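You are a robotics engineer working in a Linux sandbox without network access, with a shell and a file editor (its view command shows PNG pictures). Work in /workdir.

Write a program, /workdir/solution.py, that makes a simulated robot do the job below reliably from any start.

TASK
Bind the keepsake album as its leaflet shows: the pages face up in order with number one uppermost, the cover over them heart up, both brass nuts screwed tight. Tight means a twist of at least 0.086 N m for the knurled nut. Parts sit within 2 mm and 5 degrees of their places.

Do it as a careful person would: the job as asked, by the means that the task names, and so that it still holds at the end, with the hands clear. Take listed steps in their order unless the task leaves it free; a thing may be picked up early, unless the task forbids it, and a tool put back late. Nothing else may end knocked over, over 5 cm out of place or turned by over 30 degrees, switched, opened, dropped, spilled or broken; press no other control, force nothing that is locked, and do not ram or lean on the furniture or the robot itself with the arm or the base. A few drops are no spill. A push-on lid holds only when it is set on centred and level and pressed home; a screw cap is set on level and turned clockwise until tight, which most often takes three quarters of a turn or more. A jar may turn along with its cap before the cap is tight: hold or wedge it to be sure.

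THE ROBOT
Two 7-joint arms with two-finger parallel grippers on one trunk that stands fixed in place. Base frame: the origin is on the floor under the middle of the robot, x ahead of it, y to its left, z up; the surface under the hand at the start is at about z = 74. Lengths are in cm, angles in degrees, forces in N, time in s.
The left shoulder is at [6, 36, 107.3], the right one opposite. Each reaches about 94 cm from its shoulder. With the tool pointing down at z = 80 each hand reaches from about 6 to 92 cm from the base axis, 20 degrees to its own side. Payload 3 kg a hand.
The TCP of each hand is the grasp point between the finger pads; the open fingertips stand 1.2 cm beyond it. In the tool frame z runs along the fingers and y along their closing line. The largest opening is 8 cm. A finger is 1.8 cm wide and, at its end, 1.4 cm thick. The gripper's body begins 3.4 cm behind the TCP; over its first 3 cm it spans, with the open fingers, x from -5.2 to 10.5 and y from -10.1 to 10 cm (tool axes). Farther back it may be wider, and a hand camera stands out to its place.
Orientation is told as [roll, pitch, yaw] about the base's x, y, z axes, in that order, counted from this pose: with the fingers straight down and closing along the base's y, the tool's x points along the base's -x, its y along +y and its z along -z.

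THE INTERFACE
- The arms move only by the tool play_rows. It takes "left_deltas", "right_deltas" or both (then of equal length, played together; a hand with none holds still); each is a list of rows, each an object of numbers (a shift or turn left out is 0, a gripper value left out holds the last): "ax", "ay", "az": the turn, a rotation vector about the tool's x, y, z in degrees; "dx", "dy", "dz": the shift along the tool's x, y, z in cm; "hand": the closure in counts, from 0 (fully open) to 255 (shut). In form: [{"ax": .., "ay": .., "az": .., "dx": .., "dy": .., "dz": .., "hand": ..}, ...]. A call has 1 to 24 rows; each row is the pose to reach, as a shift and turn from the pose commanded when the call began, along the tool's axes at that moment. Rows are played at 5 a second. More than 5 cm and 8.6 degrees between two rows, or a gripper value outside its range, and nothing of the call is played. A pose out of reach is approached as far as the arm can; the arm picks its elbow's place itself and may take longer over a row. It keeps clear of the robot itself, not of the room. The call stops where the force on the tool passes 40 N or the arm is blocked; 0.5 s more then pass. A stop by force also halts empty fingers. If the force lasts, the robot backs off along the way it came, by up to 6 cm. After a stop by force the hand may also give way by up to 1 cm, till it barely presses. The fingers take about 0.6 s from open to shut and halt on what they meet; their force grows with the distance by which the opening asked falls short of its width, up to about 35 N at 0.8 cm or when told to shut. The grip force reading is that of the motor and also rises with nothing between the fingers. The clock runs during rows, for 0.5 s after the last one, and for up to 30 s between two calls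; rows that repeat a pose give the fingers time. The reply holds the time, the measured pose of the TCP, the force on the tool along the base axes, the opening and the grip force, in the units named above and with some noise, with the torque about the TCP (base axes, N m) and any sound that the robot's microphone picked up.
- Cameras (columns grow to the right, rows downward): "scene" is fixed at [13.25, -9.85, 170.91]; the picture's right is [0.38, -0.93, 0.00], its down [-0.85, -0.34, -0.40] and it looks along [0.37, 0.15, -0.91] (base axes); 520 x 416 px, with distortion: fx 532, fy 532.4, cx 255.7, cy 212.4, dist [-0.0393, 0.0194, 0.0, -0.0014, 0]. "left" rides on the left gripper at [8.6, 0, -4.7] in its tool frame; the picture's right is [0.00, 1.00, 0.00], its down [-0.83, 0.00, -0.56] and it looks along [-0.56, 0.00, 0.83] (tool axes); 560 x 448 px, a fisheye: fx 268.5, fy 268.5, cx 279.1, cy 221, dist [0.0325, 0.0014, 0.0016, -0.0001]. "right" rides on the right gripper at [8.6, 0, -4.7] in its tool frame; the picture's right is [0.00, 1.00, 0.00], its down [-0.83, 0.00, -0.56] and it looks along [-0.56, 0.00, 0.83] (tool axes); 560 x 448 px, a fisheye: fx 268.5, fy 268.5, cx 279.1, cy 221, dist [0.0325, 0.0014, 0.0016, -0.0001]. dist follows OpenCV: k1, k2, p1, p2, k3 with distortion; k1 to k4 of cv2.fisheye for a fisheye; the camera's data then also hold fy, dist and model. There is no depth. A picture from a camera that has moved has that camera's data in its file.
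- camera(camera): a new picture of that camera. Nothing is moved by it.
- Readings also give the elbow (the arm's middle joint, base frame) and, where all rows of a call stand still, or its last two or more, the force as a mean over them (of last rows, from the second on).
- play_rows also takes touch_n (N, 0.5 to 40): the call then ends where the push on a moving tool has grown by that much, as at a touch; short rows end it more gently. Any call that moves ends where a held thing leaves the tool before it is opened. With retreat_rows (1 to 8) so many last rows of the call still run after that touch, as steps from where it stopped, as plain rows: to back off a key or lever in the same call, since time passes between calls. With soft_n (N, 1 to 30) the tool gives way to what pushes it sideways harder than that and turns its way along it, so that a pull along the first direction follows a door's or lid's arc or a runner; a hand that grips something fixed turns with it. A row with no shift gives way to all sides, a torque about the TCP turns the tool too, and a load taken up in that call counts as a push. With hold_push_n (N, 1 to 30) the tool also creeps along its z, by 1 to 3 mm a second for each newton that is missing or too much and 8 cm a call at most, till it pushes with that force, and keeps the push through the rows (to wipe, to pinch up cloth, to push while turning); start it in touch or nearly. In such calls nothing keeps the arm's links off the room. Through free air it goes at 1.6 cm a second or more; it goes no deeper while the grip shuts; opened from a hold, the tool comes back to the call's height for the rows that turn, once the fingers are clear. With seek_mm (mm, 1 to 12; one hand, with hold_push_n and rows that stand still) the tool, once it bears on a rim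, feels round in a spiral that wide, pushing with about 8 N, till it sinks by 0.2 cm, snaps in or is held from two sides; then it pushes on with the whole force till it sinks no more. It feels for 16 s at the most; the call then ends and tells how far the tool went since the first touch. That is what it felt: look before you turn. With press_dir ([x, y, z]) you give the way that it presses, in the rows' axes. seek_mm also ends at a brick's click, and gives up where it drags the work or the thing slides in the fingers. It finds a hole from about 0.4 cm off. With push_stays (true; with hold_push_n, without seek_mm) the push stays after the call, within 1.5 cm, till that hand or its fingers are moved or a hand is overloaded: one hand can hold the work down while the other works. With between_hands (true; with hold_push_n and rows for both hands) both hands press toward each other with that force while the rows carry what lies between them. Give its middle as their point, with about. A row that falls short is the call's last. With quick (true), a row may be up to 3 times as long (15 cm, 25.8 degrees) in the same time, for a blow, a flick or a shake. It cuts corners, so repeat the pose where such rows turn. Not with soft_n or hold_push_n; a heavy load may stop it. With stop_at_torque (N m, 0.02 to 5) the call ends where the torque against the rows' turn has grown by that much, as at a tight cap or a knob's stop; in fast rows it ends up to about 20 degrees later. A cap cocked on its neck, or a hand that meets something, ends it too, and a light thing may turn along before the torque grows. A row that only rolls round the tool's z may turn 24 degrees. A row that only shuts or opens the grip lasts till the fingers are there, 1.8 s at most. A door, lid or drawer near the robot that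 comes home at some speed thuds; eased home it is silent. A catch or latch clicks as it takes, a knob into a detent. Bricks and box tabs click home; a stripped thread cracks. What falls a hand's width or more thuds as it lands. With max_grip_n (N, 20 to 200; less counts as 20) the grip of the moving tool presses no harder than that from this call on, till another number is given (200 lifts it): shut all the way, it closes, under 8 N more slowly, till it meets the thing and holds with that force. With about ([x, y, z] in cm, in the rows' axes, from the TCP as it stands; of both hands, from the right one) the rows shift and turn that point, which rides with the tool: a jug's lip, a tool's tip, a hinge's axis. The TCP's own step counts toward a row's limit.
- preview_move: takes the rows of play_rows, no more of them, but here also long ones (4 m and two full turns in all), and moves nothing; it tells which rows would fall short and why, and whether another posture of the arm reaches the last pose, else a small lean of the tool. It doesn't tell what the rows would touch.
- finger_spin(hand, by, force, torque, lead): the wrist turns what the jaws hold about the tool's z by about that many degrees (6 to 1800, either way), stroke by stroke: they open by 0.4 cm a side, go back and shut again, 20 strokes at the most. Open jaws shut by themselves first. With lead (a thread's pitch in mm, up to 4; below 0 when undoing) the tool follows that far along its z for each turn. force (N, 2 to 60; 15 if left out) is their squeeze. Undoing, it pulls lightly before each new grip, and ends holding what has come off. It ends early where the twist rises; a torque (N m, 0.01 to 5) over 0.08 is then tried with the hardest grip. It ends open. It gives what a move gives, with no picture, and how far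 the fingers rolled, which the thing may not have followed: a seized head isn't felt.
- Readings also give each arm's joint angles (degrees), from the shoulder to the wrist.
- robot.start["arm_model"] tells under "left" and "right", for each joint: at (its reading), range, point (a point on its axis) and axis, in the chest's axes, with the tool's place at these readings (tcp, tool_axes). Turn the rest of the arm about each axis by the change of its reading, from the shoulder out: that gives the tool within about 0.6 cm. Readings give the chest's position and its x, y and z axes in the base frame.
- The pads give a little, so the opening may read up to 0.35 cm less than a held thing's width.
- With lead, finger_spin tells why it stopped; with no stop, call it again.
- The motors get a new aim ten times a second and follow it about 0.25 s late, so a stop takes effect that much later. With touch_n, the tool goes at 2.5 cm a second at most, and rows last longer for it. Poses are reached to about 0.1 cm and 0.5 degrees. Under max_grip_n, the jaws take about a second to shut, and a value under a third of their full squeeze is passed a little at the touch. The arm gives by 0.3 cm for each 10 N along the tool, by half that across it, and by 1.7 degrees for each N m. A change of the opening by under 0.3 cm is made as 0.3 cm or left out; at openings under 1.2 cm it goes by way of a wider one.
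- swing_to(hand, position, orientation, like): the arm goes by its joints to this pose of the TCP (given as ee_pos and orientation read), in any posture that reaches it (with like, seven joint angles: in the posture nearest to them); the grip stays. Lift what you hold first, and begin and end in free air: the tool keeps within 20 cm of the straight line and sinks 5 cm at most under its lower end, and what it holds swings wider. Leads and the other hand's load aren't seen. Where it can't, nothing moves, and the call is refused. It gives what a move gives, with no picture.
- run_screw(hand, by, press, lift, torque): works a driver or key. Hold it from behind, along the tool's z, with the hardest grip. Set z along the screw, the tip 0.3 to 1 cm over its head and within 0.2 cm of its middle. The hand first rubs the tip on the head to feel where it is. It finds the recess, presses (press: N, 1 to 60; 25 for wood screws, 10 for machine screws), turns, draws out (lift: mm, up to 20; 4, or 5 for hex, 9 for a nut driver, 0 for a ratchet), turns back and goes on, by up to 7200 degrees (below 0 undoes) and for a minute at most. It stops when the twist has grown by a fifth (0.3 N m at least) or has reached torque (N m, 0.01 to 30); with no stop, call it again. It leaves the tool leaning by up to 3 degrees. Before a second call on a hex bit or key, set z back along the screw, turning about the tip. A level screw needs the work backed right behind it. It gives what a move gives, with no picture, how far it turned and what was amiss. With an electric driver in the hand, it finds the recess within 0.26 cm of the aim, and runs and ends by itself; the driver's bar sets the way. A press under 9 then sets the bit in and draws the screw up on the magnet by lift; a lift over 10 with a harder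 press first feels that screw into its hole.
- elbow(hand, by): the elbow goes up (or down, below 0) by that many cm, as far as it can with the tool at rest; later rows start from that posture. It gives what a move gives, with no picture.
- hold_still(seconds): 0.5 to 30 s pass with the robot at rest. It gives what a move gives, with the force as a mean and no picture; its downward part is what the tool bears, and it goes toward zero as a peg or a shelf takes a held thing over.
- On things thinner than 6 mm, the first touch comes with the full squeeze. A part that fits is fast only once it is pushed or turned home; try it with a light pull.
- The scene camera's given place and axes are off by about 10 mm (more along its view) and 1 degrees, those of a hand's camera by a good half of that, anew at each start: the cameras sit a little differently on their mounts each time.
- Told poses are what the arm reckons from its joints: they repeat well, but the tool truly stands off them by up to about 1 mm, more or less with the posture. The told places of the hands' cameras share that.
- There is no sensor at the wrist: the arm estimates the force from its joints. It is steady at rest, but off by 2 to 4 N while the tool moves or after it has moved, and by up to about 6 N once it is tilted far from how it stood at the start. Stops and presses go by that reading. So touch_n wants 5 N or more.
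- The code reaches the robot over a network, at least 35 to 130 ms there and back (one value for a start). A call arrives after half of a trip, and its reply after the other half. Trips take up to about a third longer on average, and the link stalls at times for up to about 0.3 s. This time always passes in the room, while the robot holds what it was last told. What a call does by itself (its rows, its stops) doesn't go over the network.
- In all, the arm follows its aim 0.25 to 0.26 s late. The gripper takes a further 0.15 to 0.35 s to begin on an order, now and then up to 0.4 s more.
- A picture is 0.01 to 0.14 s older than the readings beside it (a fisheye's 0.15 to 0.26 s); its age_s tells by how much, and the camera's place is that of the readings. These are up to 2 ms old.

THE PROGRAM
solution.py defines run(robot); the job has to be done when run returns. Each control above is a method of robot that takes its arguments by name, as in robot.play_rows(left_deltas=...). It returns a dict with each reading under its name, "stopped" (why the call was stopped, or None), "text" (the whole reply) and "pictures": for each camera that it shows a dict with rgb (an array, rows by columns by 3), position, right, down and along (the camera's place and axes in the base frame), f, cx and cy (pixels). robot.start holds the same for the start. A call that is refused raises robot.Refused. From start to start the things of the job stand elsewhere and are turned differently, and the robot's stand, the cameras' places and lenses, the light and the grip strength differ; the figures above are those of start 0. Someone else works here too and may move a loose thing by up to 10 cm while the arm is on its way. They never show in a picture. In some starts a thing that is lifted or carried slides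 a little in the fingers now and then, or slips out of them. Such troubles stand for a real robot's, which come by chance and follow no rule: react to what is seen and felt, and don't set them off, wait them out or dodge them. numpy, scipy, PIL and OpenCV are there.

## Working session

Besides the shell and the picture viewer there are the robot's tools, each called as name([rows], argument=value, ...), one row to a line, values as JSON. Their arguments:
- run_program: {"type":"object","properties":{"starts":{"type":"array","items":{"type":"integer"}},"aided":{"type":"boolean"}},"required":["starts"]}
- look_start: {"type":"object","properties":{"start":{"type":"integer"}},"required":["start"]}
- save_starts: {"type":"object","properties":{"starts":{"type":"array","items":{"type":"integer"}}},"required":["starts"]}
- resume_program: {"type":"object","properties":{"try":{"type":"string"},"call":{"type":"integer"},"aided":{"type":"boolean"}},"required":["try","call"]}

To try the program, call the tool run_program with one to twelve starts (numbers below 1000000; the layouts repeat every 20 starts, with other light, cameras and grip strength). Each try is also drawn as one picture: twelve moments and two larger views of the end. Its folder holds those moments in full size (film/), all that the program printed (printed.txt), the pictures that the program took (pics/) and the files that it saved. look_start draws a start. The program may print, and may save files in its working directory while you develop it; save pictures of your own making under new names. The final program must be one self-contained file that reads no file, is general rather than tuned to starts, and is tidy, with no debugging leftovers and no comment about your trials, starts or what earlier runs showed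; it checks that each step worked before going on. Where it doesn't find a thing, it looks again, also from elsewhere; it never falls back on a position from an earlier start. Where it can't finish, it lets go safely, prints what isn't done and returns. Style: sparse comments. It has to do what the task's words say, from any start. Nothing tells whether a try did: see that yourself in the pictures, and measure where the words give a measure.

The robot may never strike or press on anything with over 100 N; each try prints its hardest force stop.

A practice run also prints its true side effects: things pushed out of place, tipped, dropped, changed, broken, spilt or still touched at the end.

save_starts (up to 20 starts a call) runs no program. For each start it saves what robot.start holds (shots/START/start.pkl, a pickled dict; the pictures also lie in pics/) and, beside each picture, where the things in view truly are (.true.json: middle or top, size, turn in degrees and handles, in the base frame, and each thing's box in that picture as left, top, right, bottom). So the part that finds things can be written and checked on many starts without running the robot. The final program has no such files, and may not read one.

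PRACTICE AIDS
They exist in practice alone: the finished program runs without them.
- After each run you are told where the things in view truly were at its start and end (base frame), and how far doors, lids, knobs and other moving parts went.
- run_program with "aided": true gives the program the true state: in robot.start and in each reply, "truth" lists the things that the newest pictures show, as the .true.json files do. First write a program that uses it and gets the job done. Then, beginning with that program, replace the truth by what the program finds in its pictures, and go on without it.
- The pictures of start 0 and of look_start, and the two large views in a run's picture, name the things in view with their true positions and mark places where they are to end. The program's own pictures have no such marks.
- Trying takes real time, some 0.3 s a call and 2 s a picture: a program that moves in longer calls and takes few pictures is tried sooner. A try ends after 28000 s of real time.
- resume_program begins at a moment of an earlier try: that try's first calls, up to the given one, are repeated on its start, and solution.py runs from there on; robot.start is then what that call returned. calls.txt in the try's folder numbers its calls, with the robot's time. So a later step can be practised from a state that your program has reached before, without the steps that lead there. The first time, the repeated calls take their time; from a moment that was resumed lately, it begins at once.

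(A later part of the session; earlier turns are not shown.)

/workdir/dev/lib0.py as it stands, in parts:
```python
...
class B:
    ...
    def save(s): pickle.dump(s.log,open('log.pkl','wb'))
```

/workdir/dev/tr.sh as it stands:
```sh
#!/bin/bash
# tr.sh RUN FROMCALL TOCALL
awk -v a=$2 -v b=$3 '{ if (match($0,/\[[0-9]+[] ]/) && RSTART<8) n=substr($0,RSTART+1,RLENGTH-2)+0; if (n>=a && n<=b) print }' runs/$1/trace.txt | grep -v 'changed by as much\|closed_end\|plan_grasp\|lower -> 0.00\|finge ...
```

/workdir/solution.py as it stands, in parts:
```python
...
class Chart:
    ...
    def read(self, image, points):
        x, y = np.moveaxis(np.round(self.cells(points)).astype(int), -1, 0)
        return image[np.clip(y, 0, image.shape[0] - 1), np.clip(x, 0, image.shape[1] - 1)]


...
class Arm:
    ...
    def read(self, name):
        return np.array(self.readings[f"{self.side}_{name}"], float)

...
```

run_program(starts=[288,289,290,291,292,293,294,295,296,297,298,299], aided=true)

```text
start 288: the program ran to its end; ended at 856 s after 445 calls; force stops 0; side effects: none; picture: runs/026_start288/film.png
truly, at the start (base frame, cm): page four middle [57.7, -20.6, 76.1], turned -90.0 degrees; page three middle [47.7, 29.4, 76.1], turned -90.0 degrees; page two middle [57.7, 29.4, 76.1], turned -90.0 degrees; page one middle [47.7, -20.6, 76.1], turned -90.0 degrees; front cover middle [37.7, 29.4, 76.1], turned -90.0 degrees; knurled nut middle [42.5, -5.8, 75.5], turned 26.0 degrees; knurled nut middle [33.5, -1.8, 75.5], turned -172.0 degrees; back cover with posts middle [50.2, 4.4, 76.3], turned -90.0 degrees; keepsake album leaflet middle [76.5, 1.8, 87.3], turned -86.0 degrees; keepsake album project board middle [46.2, 4.4, 74.9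], turned -90.0 degrees; cardboard base middle [66.0, 53.6, 74.5], turned 82.0 degrees
truly, at the end (base frame, cm): page four middle [50.2, 4.4, 75.6], turned -91.0 degrees; page three middle [50.2, 4.4, 75.9], turned -91.0 degrees; page two middle [50.2, 4.4, 76.2], turned -91.0 degrees; page one middle [50.2, 4.4, 76.6], turned -91.0 degrees; front cover middle [50.2, 4.4, 76.9], turned -91.0 degrees; knurled nut middle [52.1, 10.2, 77.8], turned 133.0 degrees; knurled nut middle [48.3, 10.2, 77.8], turned -76.0 degrees

start 289: the program ran to its end; ended at 832 s after 466 calls; force stops 0; side effects: none; picture: runs/026_start289/film.png
truly, at the start (base frame, cm): page four middle [57.7, -20.6, 76.1], turned -90.0 degrees; page three middle [47.7, 29.4, 76.1], turned -90.0 degrees; page two middle [57.7, 29.4, 76.1], turned -90.0 degrees; page one middle [47.7, -20.6, 76.1], turned -90.0 degrees; front cover middle [37.7, 29.4, 76.1], turned -90.0 degrees; knurled nut middle [41.4, -26.7, 75.5], turned -171.0 degrees; knurled nut middle [50.8, -10.4, 75.5], turned -85.0 degrees; keepsake album leaflet middle [79.6, 2.1, 87.3], turned -102.0 degrees; back cover with posts middle [50.2, 4.4, 76.3], turned -90.0 degrees; keepsake album project board middle [46.2, 4.4, 74.9], turned -90.0 degrees; cardboard base middle [65.5, 51.4, 74.5], turned 82.0 degrees
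truly, at the end (base frame, cm): page four middle [50.2, 4.4, 75.6], turned -90.0 degrees; page three middle [50.2, 4.4, 75.9], turned -90.0 degrees; page two middle [50.2, 4.4, 76.2], turned -90.0 degrees; page one middle [50.2, 4.4, 76.6], turned -90.0 degrees; front cover middle [50.2, 4.4, 76.9], turned -90.0 degrees; knurled nut middle [48.3, 10.2, 77.8], turned -70.0 degrees; knurled nut middle [52.1, 10.2, 77.8], turned 5.0 degrees

start 290: the program ran to its end; ended at 901 s after 524 calls; force stops 0; side effects: none; picture: runs/026_start290/film.png
truly, at the start (base frame, cm): page four middle [62.7, -25.6, 76.1], turned -90.0 degrees; page three middle [52.7, 24.4, 76.1], turned -90.0 degrees; page two middle [62.7, 24.4, 76.1], turned -90.0 degrees; page one middle [52.7, -25.6, 76.1], turned -90.0 degrees; front cover middle [42.7, 24.4, 76.1], turned -90.0 degrees; knurled nut middle [40.5, 3.2, 75.5], turned -115.0 degrees; knurled nut middle [38.5, -27.1, 75.5], turned -23.0 degrees; back cover with posts middle [55.2, -0.6, 76.3], turned -90.0 degrees; keepsake album project board middle [51.2, -0.6, 74.9], turned -90.0 degrees; keepsake album leaflet middle [82.8, -9.6, 87.3], turned -87.0 degrees; cardboard base middle [72.4, 47.9, 74.5], turned 72.0 degrees
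truly, at the end (base frame, cm): page four middle [55.1, -0.6, 75.6], turned -90.0 degrees; page three middle [55.1, -0.6, 75.9], turned -90.0 degrees; page two middle [55.1, -0.6, 76.2], turned -90.0 degrees; page one middle [55.2, -0.6, 76.6], turned -90.0 degrees; front cover middle [55.2, -0.6, 76.9], turned -90.0 degrees; knurled nut middle [53.3, 5.2, 77.8], turned 60.0 degrees; knurled nut middle [57.1, 5.2, 77.8], turned -63.0 degrees

start 291: the program ran to its end; ended at 1090 s after 624 calls; force stops 0; side effects: none; picture: runs/026_start291/film.png
truly, at the start (base frame, cm): page four middle [62.7, -30.6, 76.1], turned -90.0 degrees; page three middle [52.7, 19.4, 76.1], turned -90.0 degrees; page two middle [62.7, 19.4, 76.1], turned -90.0 degrees; page one middle [52.7, -30.6, 76.1], turned -90.0 degrees; front cover middle [42.7, 19.4, 76.1], turned -90.0 degrees; knurled nut middle [30.9, 3.0, 74.6], turned 43.0 degrees; knurled nut middle [35.7, -5.3, 75.5], turned -157.0 degrees; cardboard base middle [70.8, 43.8, 74.5], turned 84.0 degrees; keepsake album leaflet middle [82.7, -12.2, 87.3], turned -86.0 degrees; back cover with posts middle [55.2, -5.6, 76.3], turned -90.0 degrees; keepsake album project board middle [51.2, -5.6, 74.9], turned -90.0 degrees
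truly, at the end (base frame, cm): page four middle [55.3, -5.6, 75.6], turned -90.0 degrees; page three middle [55.3, -5.5, 75.9], turned -90.0 degrees; page two middle [55.2, -5.5, 76.2], turned -90.0 degrees; page one middle [55.2, -5.5, 76.6], turned -90.0 degrees; front cover middle [55.3, -5.5, 76.9], turned -90.0 degrees; knurled nut middle [57.1, 0.3, 77.8], turned -115.0 degrees; knurled nut middle [53.3, 0.3, 77.8], turned -69.0 degrees

start 292: the program ran to its end; ended at 826 s after 454 calls; force stops 0; side effects: none; picture: runs/026_start292/film.png
truly, at the start (base frame, cm): page four middle [57.7, -25.6, 76.1], turned -90.0 degrees; page three middle [47.7, 24.4, 76.1], turned -90.0 degrees; page two middle [57.7, 24.4, 76.1], turned -90.0 degrees; page one middle [47.7, -25.6, 76.1], turned -90.0 degrees; front cover middle [37.7, 24.4, 76.1], turned -90.0 degrees; knurled nut middle [41.1, -1.6, 75.5], turned 141.0 degrees; knurled nut middle [64.4, -26.4, 74.6], turned -88.0 degrees; back cover with posts middle [50.2, -0.6, 76.3], turned -90.0 degrees; keepsake album project board middle [46.2, -0.6, 74.9], turned -90.0 degrees; keepsake album leaflet middle [77.6, -3.3, 87.3], turned -92.0 degrees
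truly, at the end (base frame, cm): page four middle [50.2, -0.6, 75.6], turned -90.0 degrees; page three middle [50.2, -0.6, 75.9], turned -90.0 degrees; page two middle [50.2, -0.6, 76.2], turned -90.0 degrees; page one middle [50.2, -0.6, 76.6], turned -90.0 degrees; front cover middle [50.2, -0.6, 76.9], turned -90.0 degrees; knurled nut middle [48.3, 5.2, 77.8], turned -117.0 degrees; knurled nut middle [52.1, 5.2, 77.8], turned 10.0 degrees

start 293: the program ran to its end; ended at 924 s after 526 calls; force stops 0; side effects: none; picture: runs/026_start293/film.png
truly, at the start (base frame, cm): page four middle [57.7, -25.6, 76.1], turned -90.0 degrees; page three middle [47.7, 24.4, 76.1], turned -90.0 degrees; page two middle [57.7, 24.4, 76.1], turned -90.0 degrees; page one middle [47.7, -25.6, 76.1], turned -90.0 degrees; front cover middle [37.7, 24.4, 76.1], turned -90.0 degrees; knurled nut middle [41.1, -17.5, 75.5], turned 84.0 degrees; knurled nut middle [61.7, -10.6, 75.5], turned 18.0 degrees; back cover with posts middle [50.2, -0.6, 76.3], turned -90.0 degrees; keepsake album leaflet middle [77.8, -5.1, 87.3], turned -90.0 degrees; keepsake album project board middle [46.2, -0.6, 74.9], turned -90.0 degrees; cardboard base middle [74.1, 47.3, 74.5], turned 74.0 degrees
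truly, at the end (base frame, cm): page four middle [50.2, -0.6, 75.6], turned -90.0 degrees; page three middle [50.1, -0.6, 75.9], turned -90.0 degrees; page two middle [50.1, -0.6, 76.2], turned -90.0 degrees; page one middle [50.1, -0.6, 76.6], turned -90.0 degrees; front cover middle [50.1, -0.6, 76.9], turned -90.0 degrees; knurled nut middle [48.3, 5.2, 77.8], turned 177.0 degrees; knurled nut middle [52.1, 5.2, 77.8], turned -111.0 degrees

start 294: the program ran to its end; ended at 958 s after 556 calls; force stops 0; side effects: none; picture: runs/026_start294/film.png
truly, at the start (base frame, cm): page four middle [57.7, -35.6, 76.1], turned -90.0 degrees; page three middle [47.7, 14.4, 76.1], turned -90.0 degrees; page two middle [57.7, 14.4, 76.1], turned -90.0 degrees; page one middle [47.7, -35.6, 76.1], turned -90.0 degrees; front cover middle [37.7, 14.4, 76.1], turned -90.0 degrees; knurled nut middle [37.4, -16.9, 75.5], turned 130.0 degrees; knurled nut middle [48.1, -25.8, 75.5], turned 137.0 degrees; keepsake album leaflet middle [75.8, -10.3, 87.3], turned -92.0 degrees; back cover with posts middle [50.2, -10.6, 76.3], turned -90.0 degrees; keepsake album project board middle [46.2, -10.6, 74.9], turned -90.0 degrees; cardboard base middle [56.5, 37.7, 74.5], turned 78.0 degrees
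truly, at the end (base frame, cm): page four middle [50.2, -10.6, 75.6], turned -90.0 degrees; page three middle [50.1, -10.6, 75.9], turned -90.0 degrees; page two middle [50.1, -10.6, 76.2], turned -90.0 degrees; page one middle [50.1, -10.6, 76.6], turned -90.0 degrees; front cover middle [50.1, -10.6, 76.9], turned -90.0 degrees; knurled nut middle [48.2, -4.8, 77.8], turned 179.0 degrees; knurled nut middle [52.0, -4.8, 77.8], turned 98.0 degrees
 [417] screw -> False d nut[37.4, -16.9, 75.5] y130.0 t0 d nut[4

start 295: the program ran to its end; ended at 799 s after 429 calls; force stops 0; side effects: none; picture: runs/026_start295/film.png
truly, at the start (base frame, cm): page four middle [57.7, -20.6, 76.1], turned -90.0 degrees; page three middle [47.7, 29.4, 76.1], turned -90.0 degrees; page two middle [57.7, 29.4, 76.1], turned -90.0 degrees; page one middle [47.7, -20.6, 76.1], turned -90.0 degrees; front cover middle [37.7, 29.4, 76.1], turned -90.0 degrees; knurled nut middle [56.5, -5.0, 75.5], turned 73.0 degrees; knurled nut middle [33.5, 2.8, 75.5], turned -105.0 degrees; back cover with posts middle [50.2, 4.4, 76.3], turned -90.0 degrees; keepsake album project board middle [46.2, 4.4, 74.9], turned -90.0 degrees; cardboard base middle [55.7, 53.6, 74.5], turned 82.0 degrees; keepsake album leaflet middle [77.0, -1.2, 87.3], turned -91.0 degrees
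truly, at the end (base frame, cm): page four middle [50.2, 4.5, 75.6], turned -90.0 degrees; page three middle [50.2, 4.4, 75.9], turned -90.0 degrees; page two middle [50.2, 4.4, 76.2], turned -90.0 degrees; page one middle [50.2, 4.5, 76.6], turned -90.0 degrees; front cover middle [50.2, 4.5, 76.9], turned -90.0 degrees; knurled nut middle [48.3, 10.3, 77.8], turned 162.0 degrees; knurled nut middle [52.1, 10.3, 77.8], turned 61.0 degrees

start 296: the program ran to its end; ended at 1054 s after 618 calls; force stops 0; side effects: none; picture: runs/026_start296/film.png
truly, at the start (base frame, cm): page four middle [57.7, -20.6, 76.1], turned -90.0 degrees; page three middle [47.7, 29.4, 76.1], turned -90.0 degrees; page two middle [57.7, 29.4, 76.1], turned -90.0 degrees; page one middle [47.7, -20.6, 76.1], turned -90.0 degrees; front cover middle [37.7, 29.4, 76.1], turned -90.0 degrees; knurled nut middle [47.6, -30.7, 75.5], turned -1.0 degrees; knurled nut middle [35.6, -4.1, 75.5], turned 103.0 degrees; keepsake album project board middle [46.2, 4.4, 74.9], turned -90.0 degrees; back cover with posts middle [50.2, 4.4, 76.3], turned -90.0 degrees; cardboard base middle [71.1, 52.8, 74.5], turned 82.0 degrees; keepsake album leaflet middle [77.3, -3.7, 87.3], turned -94.0 degrees
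truly, at the end (base frame, cm): page four middle [50.2, 4.4, 75.6], turned -90.0 degrees; page three middle [50.2, 4.4, 75.9], turned -90.0 degrees; page two middle [50.2, 4.4, 76.2], turned -90.0 degrees; page one middle [50.2, 4.4, 76.6], turned -90.0 degrees; front cover middle [50.2, 4.4, 76.9], turned -89.0 degrees; knurled nut middle [52.1, 10.3, 77.8], turned -145.0 degrees; knurled nut middle [48.3, 10.2, 77.8], turned 72.0 degrees

start 297: the program ran to its end; ended at 927 s after 512 calls; force stops 0; side effects: none; picture: runs/026_start297/film.png
truly, at the start (base frame, cm): page four middle [57.7, -20.6, 76.1], turned -90.0 degrees; page three middle [47.7, 29.4, 76.1], turned -90.0 degrees; page two middle [57.7, 29.4, 76.1], turned -90.0 degrees; page one middle [47.7, -20.6, 76.1], turned -90.0 degrees; front cover middle [37.7, 29.4, 76.1], turned -90.0 degrees; knurled nut middle [28.3, -23.9, 74.9], turned 93.0 degrees; knurled nut middle [28.3, -13.7, 74.6], turned 105.0 degrees; keepsake album leaflet middle [76.8, -3.3, 87.3], turned -96.0 degrees; back cover with posts middle [50.2, 4.4, 76.3], turned -90.0 degrees; keepsake album project board middle [46.2, 4.4, 74.9], turned -90.0 degrees; cardboard base middle [54.2, 54.3, 74.5], turned 101.0 degrees
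truly, at the end (base frame, cm): page four middle [50.2, 4.4, 75.6], turned -90.0 degrees; page three middle [50.2, 4.3, 75.9], turned -90.0 degrees; page two middle [50.2, 4.3, 76.2], turned -90.0 degrees; page one middle [50.2, 4.4, 76.6], turned -90.0 degrees; front cover middle [50.2, 4.4, 76.9], turned -90.0 degrees; knurled nut middle [52.1, 10.2, 77.8], turned 125.0 degrees; knurled nut middle [48.3, 10.2, 77.8], turned -157.0 degrees

start 298: the program ran to its end; ended at 822 s after 435 calls; force stops 0; side effects: none; picture: runs/026_start298/film.png
truly, at the start (base frame, cm): page four middle [67.7, -20.6, 76.1], turned -90.0 degrees; page three middle [57.7, 29.4, 76.1], turned -90.0 degrees; page two middle [67.7, 29.4, 76.1], turned -90.0 degrees; page one middle [57.7, -20.6, 76.1], turned -90.0 degrees; front cover middle [47.7, 29.4, 76.1], turned -90.0 degrees; knurled nut middle [50.0, 11.5, 75.5], turned -93.0 degrees; knurled nut middle [53.4, -2.6, 75.5], turned -18.0 degrees; back cover with posts middle [60.2, 4.4, 76.3], turned -90.0 degrees; keepsake album project board middle [56.2, 4.4, 74.9], turned -90.0 degrees; keepsake album leaflet middle [88.9, 9.3, 87.3], turned -91.0 degrees; cardboard base middle [71.7, 55.0, 74.5], turned 81.0 degrees
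truly, at the end (base frame, cm): page four middle [60.2, 4.6, 75.6], turned -90.0 degrees; page three middle [60.2, 4.6, 75.9], turned -90.0 degrees; page two middle [60.2, 4.6, 76.2], turned -90.0 degrees; page one middle [60.2, 4.6, 76.6], turned -90.0 degrees; front cover middle [60.2, 4.5, 76.9], turned -90.0 degrees; knurled nut middle [62.2, 10.4, 77.8], turned 1.0 degrees; knurled nut middle [58.4, 10.4, 77.8], turned 79.0 degrees

start 299: the program ran to its end; ended at 855 s after 475 calls; force stops 0; side effects: none; picture: runs/026_start299/film.png
truly, at the start (base frame, cm): page four middle [57.7, -20.6, 76.1], turned -90.0 degrees; page three middle [47.7, 29.4, 76.1], turned -90.0 degrees; page two middle [57.7, 29.4, 76.1], turned -90.0 degrees; page one middle [47.7, -20.6, 76.1], turned -90.0 degrees; front cover middle [37.7, 29.4, 76.1], turned -90.0 degrees; knurled nut middle [33.6, -22.5, 75.5], turned -170.0 degrees; knurled nut middle [48.8, -6.4, 75.5], turned 174.0 degrees; keepsake album leaflet middle [78.2, 2.3, 87.3], turned -92.0 degrees; back cover with posts middle [50.2, 4.4, 76.3], turned -90.0 degrees; keepsake album project board middle [46.2, 4.4, 74.9], turned -90.0 degrees; cardboard base middle [70.5, 53.7, 74.5], turned 96.0 degrees
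truly, at the end (base frame, cm): page four middle [50.2, 4.5, 75.6], turned -90.0 degrees; page three middle [50.2, 4.5, 75.9], turned -90.0 degrees; page two middle [50.2, 4.5, 76.2], turned -90.0 degrees; page one middle [50.2, 4.5, 76.6], turned -90.0 degrees; front cover middle [50.2, 4.5, 76.9], turned -90.0 degrees; knurled nut middle [52.1, 10.3, 77.8], turned -75.0 degrees; knurled nut middle [48.3, 10.3, 77.8], turned -55.0 degrees
```

```bash
cd /workdir; dev/tr.sh 026_start294 385 425 200; echo; grep -n 'measure_posts Fit\|BEFORE\|AFTER\|CHAOS\|> shove' runs/026_start298/trace.txt | sed 's/  */ /g' | cut -c1-260
```

```text
 [387] aim off <[ 0.05 0.01 -0.06] r[ 0. -0.1 0.3]>
 [387] measure_nut -> <[50.88 -4.55 78.11] r[-0. -0. 0.]> 
 [390] measure_nut -> <[50.88 -4.55 78.12] r[-0. -0. 0.]> 
 [394] pick_nut -> <[ 0.05 -0. 0.71] rf[ 0.1 -0. -180. ]> N[37.4, -16.9, 75.5] y130.0 t0 N[51.0, -4.5, 78.1] y150.0 t21
 [394 t492] > start_nut [left <[ 0.05 -0. 0.71] rf[ 0.1 -0. -180. ]> 1]
 [398] aim off <[0.01 0.08 0.04] r[ 0.4 -0. -0.2]>
 fit measure_posts Fit(<[ 50.17 -10.54 75.5 ] r[-0. 0. 89.8]> 0.87)
 [401] measure_posts -> True 
 fit start_nut Fit(<[51.13 -4.68 79.38] r[ 0. -2.2 -0.5]> 0.60)
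 [403] lower -> 0.58 
 [403] start_nut -> True N[37.4, -16.9, 75.5] y130.0 t0 N[48.3, -4.8, 78.5] y150.0 t21
 [403 t502] > screw [left 1]
 [403 t502] > spin [left 1080 0.12]
 [404] STOP finger_spin the grip shut on nothing
 [404] spin -> False N[37.4, -16.9, 75.5] y130.0 t0 N[45.7, 2.6, 75.8] y28.0 t90
 [404 t523] > spin [left 1080 0.12]
 [405] STOP finger_spin the jaws are shut, and hold nothing
 [405] spin -> False N[37.4, -16.9, 75.5] y130.0 t0 N[45.7, 2.6, 75.8] y28.0 t90
 [405 t525] > spin [left 1080 0.12]
 [406] STOP finger_spin the jaws are shut, and hold nothing
 [406] spin -> False N[37.4, -16.9, 75.5] y130.0 t0 N[45.7, 2.6, 75.8] y28.0 t90
 [406 t527] > spin [left 40 0.16]
 [407] STOP finger_spin the jaws are shut, and hold nothing
 [407] spin -> False N[37.4, -16.9, 75.5] y130.0 t0 N[45.7, 2.6, 75.8] y28.0 t90
 fit nut_gap Fit(<[48.29 -4.54 77.92] r[ 0.1 -0. -0. ]> 0.12)
 fit nut_gap Fit(<[48.28 -4.6 78.3 ] r[ 0. -0.1 0. ]> 0.14)
 [417] nut_gap -> None N[37.4, -16.9, 75.5] y130.0 t0 N[45.7, 2.6, 75.8] y28.0 t90
 [417] screw -> False N[37.4, -16.9, 75.5] y130.0 t0 N[45.7, 2.6, 75.8] y28.0 t90
 [421] next_spot -> [ 37.5 -16.91 75.64] 
 [421 t545] > pick_nut [left [ 37.5 -16.91 75.64]]

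19: CHAOS drop at [-2.68 0. 4.69]
36: fit measure_posts Fit(<[60.19 4.43 75.31] r[ 0. 0. 89.7]> 0.81)
57: CHAOS drop at [13.93 2.59 4.75]
69: fit measure_posts Fit(<[60.27 4.4 75.35] r[ 0. 0. 89.6]> 0.82)
89: CHAOS drop at [13.94 -4. 4.7 ]
102: fit measure_posts Fit(<[60.26 4.43 75.39] r[ 0. 0. 89.9]> 0.75)
119: CHAOS drop at [-7.18 0. 4.65]
131: fit measure_posts Fit(<[60.21 4.44 75.34] r[-0. 0. 90.]> 0.86)
149: CHAOS drop at [14.04 0. 4.75]
161: fit measure_posts Fit(<[60.23 4.44 75.34] r[-0. 0. 90.]> 0.84)
184: CHAOS drop at [58.33 2.97 80.51] w 0.0
201: CHAOS drop at [58.38 3.01 80.17] w 0.0
222: fit measure_posts Fit(<[60.12 4.49 75.54] r[ 0. 0. 90.]> 0.88)
257: fit measure_posts Fit(<[60.24 4.55 75.45] r[ 0. 0. 90.]> 0.86)
281:BEFORE four[60.0, 4.5, 75.6] y-92.0 t0 three[60.0, 4.6, 75.9] y-92.0 t0 e two[59.9, 4.6, 76.2] y-92.0 t0 e one[60.0, 4.5, 76.6] y-92.0 t0 cover[60.0, 4.5, 76.9] y-91.0 t0 d nut[62.1, 10.3, 77.8] y0.0 t0 d nut[58.3, 10.4, 77.8] y77.0 t0 posts[60.2, 4.6, 76.
287:AFTER four[60.2, 4.6, 75.6] y-90.0 t0 three[60.2, 4.6, 75.9] y-90.0 t0 e two[60.2, 4.6, 76.2] y-90.0 t0 e one[60.2, 4.6, 76.6] y-90.0 t0 cover[60.2, 4.5, 76.9] y-90.0 t0 d nut[62.2, 10.4, 77.8] y1.0 t0 d nut[58.4, 10.4, 77.8] y79.0 t0 posts[60.2, 4.6, 76.3
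```

```bash
cd /workdir; mkdir -p dev/src_v6; cp src/*.py dev/src_v6/; cat src/*.py > solution.py; python3 -m py_compile solution.py; wc -l solution.py; awk 'length>130' solution.py; grep -n '#\|print(\|open(\|truth\|import ' solution.py; python3 - <<'E'
import ast,re,collections
s=open('/workdir/solution.py').read(); t=ast.parse(s)
words=collections.Counter(re.findall(r'\w+',s))
names=set()
for n in ast.walk(t):
    if isinstance(n,(ast.FunctionDef,ast.ClassDef)): names.add(n.name)
    elif isinstance(n,ast.Name) and isinstance(n.ctx,ast.Store): names.add(n.id)
    elif isinstance(n,ast.Attribute) and isinstance(n.ctx,ast.Store): names.add(n.attr)
    elif isinstance(n,ast.alias): names.add(n.asname or n.name)
print('used once:',[n for n in names if words[n]<2])
E
sed -n '/def feel_face/,/def held_sheet/p' solution.py
```

```text
1551 solution.py
5:from collections import namedtuple
6:from functools import cached_property
7:from itertools import product
9:import cv2
10:import numpy as np
11:from scipy.ndimage import gaussian_filter1d
12:from scipy.optimize import least_squares
13:from scipy.spatial.transform import Rotation
101:# ---------------------------------------------------------------- pictures
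196:# Colours are log(R/G) and log(B/G), counted from those of the mat.
263:# ---------------------------------------------------------------- shapes
315:        # Where the side shows, its lower edge is the outline; a sliver of side blurs the edge.
411:# ---------------------------------------------------------------- fitting outlines
521:# ---------------------------------------------------------------- nuts in pictures
610:# ---------------------------------------------------------------- arms
692:                    # Left to close, the fingers could catch a post.
793:# ---------------------------------------------------------------- the job
884:    # ------------------------------------------------------------ looking round
992:    # ------------------------------------------------------------ the album as a whole
1021:            print("The edges of the stack are not quite even.")
1024:    # ------------------------------------------------------------ pages and cover
1103:            # Only upright fingers get down to an edge that rests on the mat.
1108:            # Elsewhere it may lie on another sheet, which the fingers must not catch.
1164:        # The way leads out of the sheet's own row, across the free mat, and in along the album's line.
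1231:                print(f"The fingers have lost {sheet.name}; looking for it.")
1235:    # ------------------------------------------------------------ nuts
1478:            print("The fingers slip on a nut that is down on the cover; its twist could not be measured.")
1511:            print("The fingers have lost a nut; looking for it.")
1546:        print("The album is bound.")
1548:        print(f"Stopped: {trouble}. Not done: {'; '.join(job.undone()) or 'evening the stack'}.")
used once: ['__call__', '__matmul__']
    def feel_face(self, arm, pose):
        """The pose of a level sheet, with its height taken by touch."""
        arm.grip(1.5)
        arm.glide(over(pose, 0, TIP + 0.6), step=1.5)
        touched = arm.lower(over(pose, 0, TIP - 0.7), 0.1) > 0
        felt = pose.at_height(arm.tool.p[2] - TIP) if touched else pose
        arm.glide(over(felt, 0, TIP + 2.8), step=1.5)
        return felt

    def shove(self, arm, edge, way):
        """Pushes a sheet some way by a point on its upper edge, with the shut fingers."""
        tool = tool_pose(edge - 2.2 * way, self.yaw)
        arm.grip(0)
        if arm.move(tool.at_height(arm.aim.p[2])):
            if arm.lower(tool.at_height(TIP + np.clip(edge[2] - 0.4, arm.mat + 0.08, arm.mat + RISER + 0.1)), 0.25):
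                arm.glide(arm.aim.shifted(UP * 0.12))
            arm.glide(arm.aim.shifted(6 * way), step=0.3, touch_n=8)
        arm.rise(SWING_HEIGHT)

    def sideways_shove(self, pose):
        """The point and the way to push a leaning sheet off its prop, clear of the posts."""
        side = np.sign(pose.R[2, 1])
        downhill = -side * levelled(pose).R[:, 1]

        def cost(x):
            path = pose([x, side * HALF_WIDTH, 0]) + np.outer(np.arange(-3, 5), downhill)
            return abs(x) + 10 * sum(max(2 - self.post_distance(path, s).min(), 0) for s in SIDES)

        return pose([min(range(-5, 6), key=cost), side * HALF_WIDTH, 0]), downhill

    def endways_shoves(self, pose, chart, blocked):
        """The points and the ways to slide a sheet along its length, the one toward more room first."""
        flat = levelled(pose)

        def cost(sign):
            behind = chart.read(blocked, flat(ring(1.2, 0) - [sign * (HALF_LENGTH + 2.2), 0, 0])).mean()
            return freest_grasp(chart, blocked, flat.nudged([4 * sign, 0, 0, 0, 0, 0]))[0] + 2 * behind

        return [(pose([-sign * HALF_LENGTH, 0, 0]), sign * flat.R[:, 0]) for sign in sorted(SIDES, key=cost)]

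    def grasp_sheet(self, arm, sheet, propped, chart, blocked):
        """Takes the sheet by its long edges. Gives its pose in the tool's frame, or None."""
        pose, reach = self.places[sheet], sheet.thick
        if propped:
            # Only upright fingers get down to an edge that rests on the mat.
            pose, reach = levelled(pose).at_height(arm.mat + sheet.thick), reach - 0.09
        elif pose.tilt < 2.5:
            pose = levelled(pose)
            on_risers = abs(pose.p[2] - sheet.thick - RISER - arm.mat) < 0.2 and np.linalg.norm(pose.p - self.album.p) > 14
            # Elsewhere it may lie on another sheet, which the fingers must not catch.
            pose, reach = (pose, reach + 0.25) if on_risers else (self.feel_face(arm, pose), reach - 0.09)
        _, x, opening = freest_grasp(chart, blocked, pose)
        arm.grip(opening)
        above = over(pose, x, TIP + 0.6)
        arrived = arm.glide(above.at_height(max(above.p[2], arm.aim.p[2])), above, step=0.5, touch_n=15)
        short = arm.lower(over(pose, x, TIP - reach)) if arrived else reach
        if short < reach - 0.12:
            if short:
                arm.glide(arm.aim.shifted(UP * 0.03))
            if arm.take(2 * HALF_WIDTH):
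                held = Pose(FLIP, (arm.tool.inverse() @ pose).p * [1, 0, 1])
                arm.home = self.homes.setdefault(sheet, pose) @ held.inverse()
                return arm.tool.inverse() @ self.places[sheet] if propped else held
            arm.grip(opening)
        arm.rise(CARRY_HEIGHT + 1)
        return None

    def pick_sheet(self, arm, sheet, view):
        """Grasps the sheet, or else brings it into a better place for the next attempt."""
        pose = self.places[sheet]
        chart = Chart(pose.p, 15, pose.p[2], 8)
        colour, seen = chart.lay(view)
        own = (np.abs(pose.inverse()(chart.points)[..., :2]) < [HALF_LENGTH + 0.3, HALF_WIDTH + 0.3]).all(-1)
        blocked = off_mat(colour) & seen & ~own | self.on_album(chart.points)
        lean = abs(pose.R[2, 1])
        propped = lean > 0.17 and pose.p[2] - HALF_WIDTH * lean < arm.mat + 1
        tries = sum(np.linalg.norm(place - pose.p) < 2.5 for place in self.blocked_places)
        awkward = lean > 0.28 or freest_grasp(chart, blocked, levelled(pose))[0] > 0.6
        hopeless = propped and (lean > 0.4 or awkward and tries < 3)
        held = None if hopeless else self.grasp_sheet(arm, sheet, propped, chart, blocked)
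        if held is None:
            self.blocked_places.append(pose.p)
            shoves = [self.sideways_shove(pose) if propped else None]
            if not self.on_album(pose.p):
                shoves += self.endways_shoves(pose, chart, blocked)
            if shoves[tries % len(shoves)]:
                self.shove(arm, *shoves[tries % len(shoves)])
        return held

    def held_sheet(self, sheet, held, view):
```

run_program(starts=[300,301,302,303,304,305,306,307,308,309,310,311])

```text
start 300: the program ran to its end; ended at 623 s after 290 calls; force stops 0; side effects: none; picture: runs/027_start300/film.png
truly, at the start (base frame, cm): page four middle [62.7, -30.6, 76.1], turned -90.0 degrees; page three middle [52.7, 19.4, 76.1], turned -90.0 degrees; page two middle [62.7, 19.4, 76.1], turned -90.0 degrees; page one middle [52.7, -30.6, 76.1], turned -90.0 degrees; front cover middle [42.7, 19.4, 76.1], turned -90.0 degrees; knurled nut middle [35.0, -0.5, 75.5], turned -69.0 degrees; knurled nut middle [44.8, -3.4, 75.5], turned -28.0 degrees; cardboard base middle [71.0, 42.4, 74.5], turned 90.0 degrees; keepsake album leaflet middle [82.7, -8.1, 87.3], turned -94.0 degrees; back cover with posts middle [55.2, -5.6, 76.3], turned -90.0 degrees; keepsake album project board middle [51.2, -5.6, 74.9], turned -90.0 degrees
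truly, at the end (base frame, cm): page four middle [55.2, -5.6, 75.6], turned -90.0 degrees; page three middle [55.2, -5.6, 75.9], turned -90.0 degrees; page two middle [55.2, -5.5, 76.2], turned -90.0 degrees; page one middle [55.2, -5.6, 76.6], turned -90.0 degrees; front cover middle [55.2, -5.6, 76.9], turned -90.0 degrees; knurled nut middle [57.1, 0.2, 77.8], turned 24.0 degrees; knurled nut middle [53.3, 0.2, 77.8], turned 69.0 degrees
The album is bound.

start 301: the program ran to its end; ended at 639 s after 293 calls; force stops 0; side effects: none; picture: runs/027_start301/film.png
truly, at the start (base frame, cm): page four middle [57.7, -20.6, 76.1], turned -90.0 degrees; page three middle [47.7, 29.4, 76.1], turned -90.0 degrees; page two middle [57.7, 29.4, 76.1], turned -90.0 degrees; page one middle [47.7, -20.6, 76.1], turned -90.0 degrees; front cover middle [37.7, 29.4, 76.1], turned -90.0 degrees; knurled nut middle [52.3, -8.5, 75.5], turned -155.0 degrees; knurled nut middle [29.8, -11.3, 75.5], turned 12.0 degrees; keepsake album leaflet middle [78.4, 3.2, 87.3], turned -97.0 degrees; back cover with posts middle [50.2, 4.4, 76.3], turned -90.0 degrees; keepsake album project board middle [46.2, 4.4, 74.9], turned -90.0 degrees
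truly, at the end (base frame, cm): page four middle [50.2, 4.4, 75.6], turned -90.0 degrees; page three middle [50.2, 4.5, 75.9], turned -90.0 degrees; page two middle [50.2, 4.4, 76.2], turned -90.0 degrees; page one middle [50.2, 4.4, 76.6], turned -90.0 degrees; front cover middle [50.2, 4.4, 76.9], turned -90.0 degrees; knurled nut middle [48.3, 10.3, 77.8], turned -57.0 degrees; knurled nut middle [52.1, 10.3, 77.8], turned 107.0 degrees
The album is bound.

start 302: the program ran to its end; ended at 627 s after 290 calls; force stops 0; side effects: none; picture: runs/027_start302/film.png
truly, at the start (base frame, cm): page four middle [57.7, -20.6, 76.1], turned -90.0 degrees; page three middle [47.7, 29.4, 76.1], turned -90.0 degrees; page two middle [57.7, 29.4, 76.1], turned -90.0 degrees; page one middle [47.7, -20.6, 76.1], turned -90.0 degrees; front cover middle [37.7, 29.4, 76.1], turned -90.0 degrees; knurled nut middle [60.3, 4.6, 75.5], turned -167.0 degrees; knurled nut middle [44.0, 9.4, 75.5], turned 101.0 degrees; back cover with posts middle [50.2, 4.4, 76.3], turned -90.0 degrees; keepsake album project board middle [46.2, 4.4, 74.9], turned -90.0 degrees; cardboard base middle [55.9, 54.9, 74.5], turned 102.0 degrees; keepsake album leaflet middle [77.3, 10.7, 87.3], turned -91.0 degrees
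truly, at the end (base frame, cm): page four middle [50.2, 4.5, 75.6], turned -90.0 degrees; page three middle [50.2, 4.4, 75.9], turned -90.0 degrees; page two middle [50.2, 4.4, 76.2], turned -90.0 degrees; page one middle [50.2, 4.4, 76.6], turned -90.0 degrees; front cover middle [50.2, 4.4, 76.9], turned -90.0 degrees; knurled nut middle [48.3, 10.3, 77.8], turned -67.0 degrees; knurled nut middle [52.1, 10.3, 77.8], turned -161.0 degrees
The album is bound.

start 303: the program ran to its end; ended at 734 s after 357 calls; force stops 0; side effects: none; picture: runs/027_start303/film.png
truly, at the start (base frame, cm): page four middle [62.7, -30.6, 76.1], turned -90.0 degrees; page three middle [52.7, 19.4, 76.1], turned -90.0 degrees; page two middle [62.7, 19.4, 76.1], turned -90.0 degrees; page one middle [52.7, -30.6, 76.1], turned -90.0 degrees; front cover middle [42.7, 19.4, 76.1], turned -90.0 degrees; knurled nut middle [41.3, -7.2, 75.5], turned -17.0 degrees; knurled nut middle [36.1, -36.0, 75.5], turned 135.0 degrees; back cover with posts middle [55.2, -5.6, 76.3], turned -90.0 degrees; keepsake album project board middle [51.2, -5.6, 74.9], turned -90.0 degrees; keepsake album leaflet middle [82.2, -10.3, 87.3], turned -87.0 degrees
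truly, at the end (base frame, cm): page four middle [55.2, -5.6, 75.6], turned -90.0 degrees; page three middle [55.2, -5.6, 75.9], turned -90.0 degrees; page two middle [55.2, -5.6, 76.2], turned -90.0 degrees; page one middle [55.2, -5.6, 76.6], turned -90.0 degrees; front cover middle [55.2, -5.6, 76.9], turned -90.0 degrees; knurled nut middle [53.3, 0.3, 77.8], turned 74.0 degrees; knurled nut middle [57.1, 0.2, 77.8], turned -116.0 degrees
The fingers have lost page four; looking for it.
The fingers have lost a nut; looking for it.
The album is bound.

start 304: the program ran to its end; ended at 635 s after 294 calls; force stops 0; side effects: none; picture: runs/027_start304/film.png
truly, at the start (base frame, cm): page four middle [57.7, -25.6, 76.1], turned -90.0 degrees; page three middle [47.7, 24.4, 76.1], turned -90.0 degrees; page two middle [57.7, 24.4, 76.1], turned -90.0 degrees; page one middle [47.7, -25.6, 76.1], turned -90.0 degrees; front cover middle [37.7, 24.4, 76.1], turned -90.0 degrees; knurled nut middle [35.0, -26.1, 75.5], turned 33.0 degrees; knurled nut middle [60.4, -15.3, 75.5], turned -40.0 degrees; back cover with posts middle [50.2, -0.6, 76.3], turned -90.0 degrees; cardboard base middle [69.3, 50.0, 74.5], turned 94.0 degrees; keepsake album leaflet middle [78.7, 3.7, 87.3], turned -92.0 degrees; keepsake album project board middle [46.2, -0.6, 74.9], turned -90.0 degrees
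truly, at the end (base frame, cm): page four middle [50.2, -0.6, 75.6], turned -90.0 degrees; page three middle [50.2, -0.6, 75.9], turned -89.0 degrees; page two middle [50.2, -0.6, 76.2], turned -89.0 degrees; page one middle [50.2, -0.6, 76.6], turned -89.0 degrees; front cover middle [50.2, -0.6, 76.9], turned -90.0 degrees; knurled nut middle [52.1, 5.2, 77.8], turned 129.0 degrees; knurled nut middle [48.3, 5.2, 77.8], turned 58.0 degrees
The album is bound.

start 305: the program ran to its end; ended at 651 s after 315 calls; force stops 0; side effects: none; picture: runs/027_start305/film.png
truly, at the start (base frame, cm): page four middle [57.7, -30.6, 76.1], turned -90.0 degrees; page three middle [47.7, 19.4, 76.1], turned -90.0 degrees; page two middle [57.7, 19.4, 76.1], turned -90.0 degrees; page one middle [47.7, -30.6, 76.1], turned -90.0 degrees; front cover middle [37.7, 19.4, 76.1], turned -90.0 degrees; knurled nut middle [38.7, -12.6, 75.5], turned -30.0 degrees; knurled nut middle [30.8, -11.7, 75.5], turned -74.0 degrees; keepsake album leaflet middle [75.7, 0.4, 87.3], turned -90.0 degrees; back cover with posts middle [50.2, -5.6, 76.3], turned -90.0 degrees; keepsake album project board middle [46.2, -5.6, 74.9], turned -90.0 degrees; cardboard base middle [52.4, 42.9, 74.5], turned 103.0 degrees
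truly, at the end (base frame, cm): page four middle [50.2, -5.5, 75.6], turned -90.0 degrees; page three middle [50.2, -5.5, 75.9], turned -89.0 degrees; page two middle [50.2, -5.5, 76.2], turned -89.0 degrees; page one middle [50.2, -5.5, 76.6], turned -89.0 degrees; front cover middle [50.2, -5.6, 76.9], turned -89.0 degrees; knurled nut middle [48.3, 0.3, 77.8], turned 63.0 degrees; knurled nut middle [52.1, 0.3, 77.8], turned 17.0 degrees
The fingers have lost page three; looking for it.
The album is bound.

start 306: the program ran to its end; ended at 662 s after 316 calls; force stops 0; side effects: none; picture: runs/027_start306/film.png
truly, at the start (base frame, cm): page four middle [57.7, -30.6, 76.1], turned -90.0 degrees; page three middle [47.7, 19.4, 76.1], turned -90.0 degrees; page two middle [57.7, 19.4, 76.1], turned -90.0 degrees; page one middle [47.7, -30.6, 76.1], turned -90.0 degrees; front cover middle [37.7, 19.4, 76.1], turned -90.0 degrees; knurled nut middle [37.8, -17.5, 75.5], turned 127.0 degrees; knurled nut middle [28.1, -25.0, 74.9], turned 89.0 degrees; cardboard base middle [63.6, 43.9, 74.5], turned 102.0 degrees; back cover with posts middle [50.2, -5.6, 76.3], turned -90.0 degrees; keepsake album project board middle [46.2, -5.6, 74.9], turned -90.0 degrees; keepsake album leaflet middle [75.8, -8.6, 87.3], turned -91.0 degrees
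truly, at the end (base frame, cm): page four middle [50.2, -5.6, 75.6], turned -90.0 degrees; page three middle [50.2, -5.6, 75.9], turned -89.0 degrees; page two middle [50.2, -5.6, 76.2], turned -90.0 degrees; page one middle [50.2, -5.6, 76.6], turned -90.0 degrees; front cover middle [50.2, -5.6, 76.9], turned -89.0 degrees; knurled nut middle [48.2, 0.2, 77.8], turned -140.0 degrees; knurled nut middle [52.0, 0.2, 77.8], turned 69.0 degrees
The album is bound.

start 307: the program ran to its end; ended at 631 s after 304 calls; force stops 0; side effects: none; picture: runs/027_start307/film.png
truly, at the start (base frame, cm): page four middle [57.7, -30.6, 76.1], turned -90.0 degrees; page three middle [47.7, 19.4, 76.1], turned -90.0 degrees; page two middle [57.7, 19.4, 76.1], turned -90.0 degrees; page one middle [47.7, -30.6, 76.1], turned -90.0 degrees; front cover middle [37.7, 19.4, 76.1], turned -90.0 degrees; knurled nut middle [55.5, -10.9, 75.5], turned 77.0 degrees; knurled nut middle [29.5, -23.1, 75.5], turned 162.0 degrees; keepsake album leaflet middle [77.2, -7.0, 87.3], turned -94.0 degrees; cardboard base middle [70.4, 44.5, 74.5], turned 105.0 degrees; back cover with posts middle [50.2, -5.6, 76.3], turned -90.0 degrees
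truly, at the end (base frame, cm): page four middle [50.2, -5.5, 75.6], turned -90.0 degrees; page three middle [50.2, -5.5, 75.9], turned -90.0 degrees; page two middle [50.2, -5.5, 76.2], turned -90.0 degrees; page one middle [50.2, -5.5, 76.6], turned -90.0 degrees; front cover middle [50.2, -5.5, 76.9], turned -90.0 degrees; knurled nut middle [52.1, 0.2, 77.8], turned 173.0 degrees; knurled nut middle [48.3, 0.3, 77.8], turned -102.0 degrees
The album is bound.

start 308: the program ran to its end; ended at 672 s after 323 calls; force stops 0; side effects: none; picture: runs/027_start308/film.png
truly, at the start (base frame, cm): page four middle [57.7, -20.6, 76.1], turned -90.0 degrees; page three middle [47.7, 29.4, 76.1], turned -90.0 degrees; page two middle [57.7, 29.4, 76.1], turned -90.0 degrees; page one middle [47.7, -20.6, 76.1], turned -90.0 degrees; front cover middle [37.7, 29.4, 76.1], turned -90.0 degrees; knurled nut middle [42.5, -5.8, 75.5], turned 26.0 degrees; knurled nut middle [33.5, -1.8, 75.5], turned -172.0 degrees; keepsake album project board middle [46.2, 4.4, 74.9], turned -90.0 degrees; back cover with posts middle [50.2, 4.4, 76.3], turned -90.0 degrees; keepsake album leaflet middle [76.5, 1.8, 87.3], turned -86.0 degrees; cardboard base middle [66.0, 53.6, 74.5], turned 82.0 degrees
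truly, at the end (base frame, cm): page four middle [50.2, 4.4, 75.6], turned -89.0 degrees; page three middle [50.2, 4.4, 75.9], turned -89.0 degrees; page two middle [50.2, 4.4, 76.2], turned -89.0 degrees; page one middle [50.2, 4.4, 76.6], turned -90.0 degrees; front cover middle [50.2, 4.3, 76.9], turned -90.0 degrees; knurled nut middle [48.3, 10.2, 77.8], turned 122.0 degrees; knurled nut middle [52.1, 10.2, 77.8], turned -76.0 degrees
The fingers have lost the cover; looking for it.
The album is bound.

start 309: the program ran to its end; ended at 641 s after 310 calls; force stops 0; side effects: none; picture: runs/027_start309/film.png
truly, at the start (base frame, cm): page four middle [57.7, -20.6, 76.1], turned -90.0 degrees; page three middle [47.7, 29.4, 76.1], turned -90.0 degrees; page two middle [57.7, 29.4, 76.1], turned -90.0 degrees; page one middle [47.7, -20.6, 76.1], turned -90.0 degrees; front cover middle [37.7, 29.4, 76.1], turned -90.0 degrees; knurled nut middle [41.4, -26.7, 75.5], turned -171.0 degrees; knurled nut middle [50.8, -10.4, 75.5], turned -85.0 degrees; back cover with posts middle [50.2, 4.4, 76.3], turned -90.0 degrees; keepsake album leaflet middle [79.6, 2.1, 87.3], turned -102.0 degrees; keepsake album project board middle [46.2, 4.4, 74.9], turned -90.0 degrees; cardboard base middle [65.5, 51.4, 74.5], turned 82.0 degrees
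truly, at the end (base frame, cm): page four middle [50.2, 4.4, 75.6], turned -90.0 degrees; page three middle [50.2, 4.4, 75.9], turned -90.0 degrees; page two middle [50.2, 4.4, 76.2], turned -90.0 degrees; page one middle [50.2, 4.3, 76.6], turned -90.0 degrees; front cover middle [50.2, 4.3, 76.9], turned -90.0 degrees; knurled nut middle [52.1, 10.2, 77.8], turned -68.0 degrees; knurled nut middle [48.3, 10.2, 77.8], turned 15.0 degrees
The album is bound.

start 310: the program ran to its end; ended at 627 s after 309 calls; force stops 0; side effects: none; picture: runs/027_start310/film.png
truly, at the start (base frame, cm): page four middle [62.7, -25.6, 76.1], turned -90.0 degrees; page three middle [52.7, 24.4, 76.1], turned -90.0 degrees; page two middle [62.7, 24.4, 76.1], turned -90.0 degrees; page one middle [52.7, -25.6, 76.1], turned -90.0 degrees; front cover middle [42.7, 24.4, 76.1], turned -90.0 degrees; knurled nut middle [40.5, 3.2, 75.5], turned -115.0 degrees; knurled nut middle [38.5, -27.1, 75.5], turned -23.0 degrees; back cover with posts middle [55.2, -0.6, 76.3], turned -90.0 degrees; keepsake album project board middle [51.2, -0.6, 74.9], turned -90.0 degrees; keepsake album leaflet middle [82.8, -9.5, 87.3], turned -87.0 degrees; cardboard base middle [72.3, 47.9, 74.5], turned 72.0 degrees
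truly, at the end (base frame, cm): page four middle [55.2, -0.6, 75.6], turned -90.0 degrees; page three middle [55.1, -0.6, 75.9], turned -90.0 degrees; page two middle [55.1, -0.6, 76.2], turned -90.0 degrees; page one middle [55.1, -0.6, 76.6], turned -90.0 degrees; front cover middle [55.1, -0.6, 76.9], turned -90.0 degrees; knurled nut middle [53.3, 5.2, 77.8], turned -18.0 degrees; knurled nut middle [57.1, 5.2, 77.8], turned 40.0 degrees
The album is bound.

start 311: the program ran to its end; ended at 740 s after 379 calls; force stops 0; side effects: none; picture: runs/027_start311/film.png
truly, at the start (base frame, cm): page four middle [62.7, -30.6, 76.1], turned -90.0 degrees; page three middle [52.7, 19.4, 76.1], turned -90.0 degrees; page two middle [62.7, 19.4, 76.1], turned -90.0 degrees; page one middle [52.7, -30.6, 76.1], turned -90.0 degrees; front cover middle [42.7, 19.4, 76.1], turned -90.0 degrees; knurled nut middle [30.9, 3.0, 74.6], turned 43.0 degrees; knurled nut middle [35.7, -5.3, 75.5], turned -157.0 degrees; keepsake album leaflet middle [82.7, -12.2, 87.3], turned -86.0 degrees; cardboard base middle [70.8, 43.8, 74.5], turned 84.0 degrees; back cover with posts middle [55.2, -5.6, 76.3], turned -90.0 degrees; keepsake album project board middle [51.2, -5.6, 74.9], turned -90.0 degrees
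truly, at the end (base frame, cm): page four middle [55.2, -5.6, 75.6], turned -90.0 degrees; page three middle [55.2, -5.6, 75.9], turned -90.0 degrees; page two middle [55.2, -5.6, 76.2], turned -90.0 degrees; page one middle [55.2, -5.6, 76.6], turned -90.0 degrees; front cover middle [55.2, -5.6, 76.9], turned -90.0 degrees; knurled nut middle [57.1, 0.2, 77.8], turned 163.0 degrees; knurled nut middle [53.3, 0.2, 77.8], turned -65.0 degrees
The fingers have lost the cover; looking for it.
The album is bound.
```

```bash
cd /workdir; cp solution.py dev/solution_027.py; ls runs/027_start303 runs/027_start303/film; ls runs/027_start303/pics | tail -4; grep -i 'finger_spin' runs/027_start303/calls.txt | cut -c1-260; python3 - <<'E'
from PIL import Image
import glob
ims=[]
for r in sorted(glob.glob('runs/027_start*')):
    im=Image.open(r+'/film.png'); ims.append(im.crop((70,600,570,1000)).resize((400,320)))
M=Image.new('RGB',(1600,960))
for i,im in enumerate(ims): M.paste(im,(i%4*400,i//4*320))
M.save('dev/ends027.png')
E
```

```text
runs/027_start303:
calls.txt
film
film.png
pics
printed.txt
solution.py

runs/027_start303/film:
00_0s.png
01_21s.png
02_45s.png
03_79s.png
04_103s.png
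05_134s.png
06_168s.png
07_209s.png
08_260s.png
09_451s.png
10_559s.png
11_734s.png
388_left.json
388_left.png
391_left.json
391_left.png
258 396.3 s finger_spin
259 451.4 s finger_spin
260 463.5 s finger_spin
333 625.4 s finger_spin
334 680.7 s finger_spin
335 696.1 s finger_spin
```

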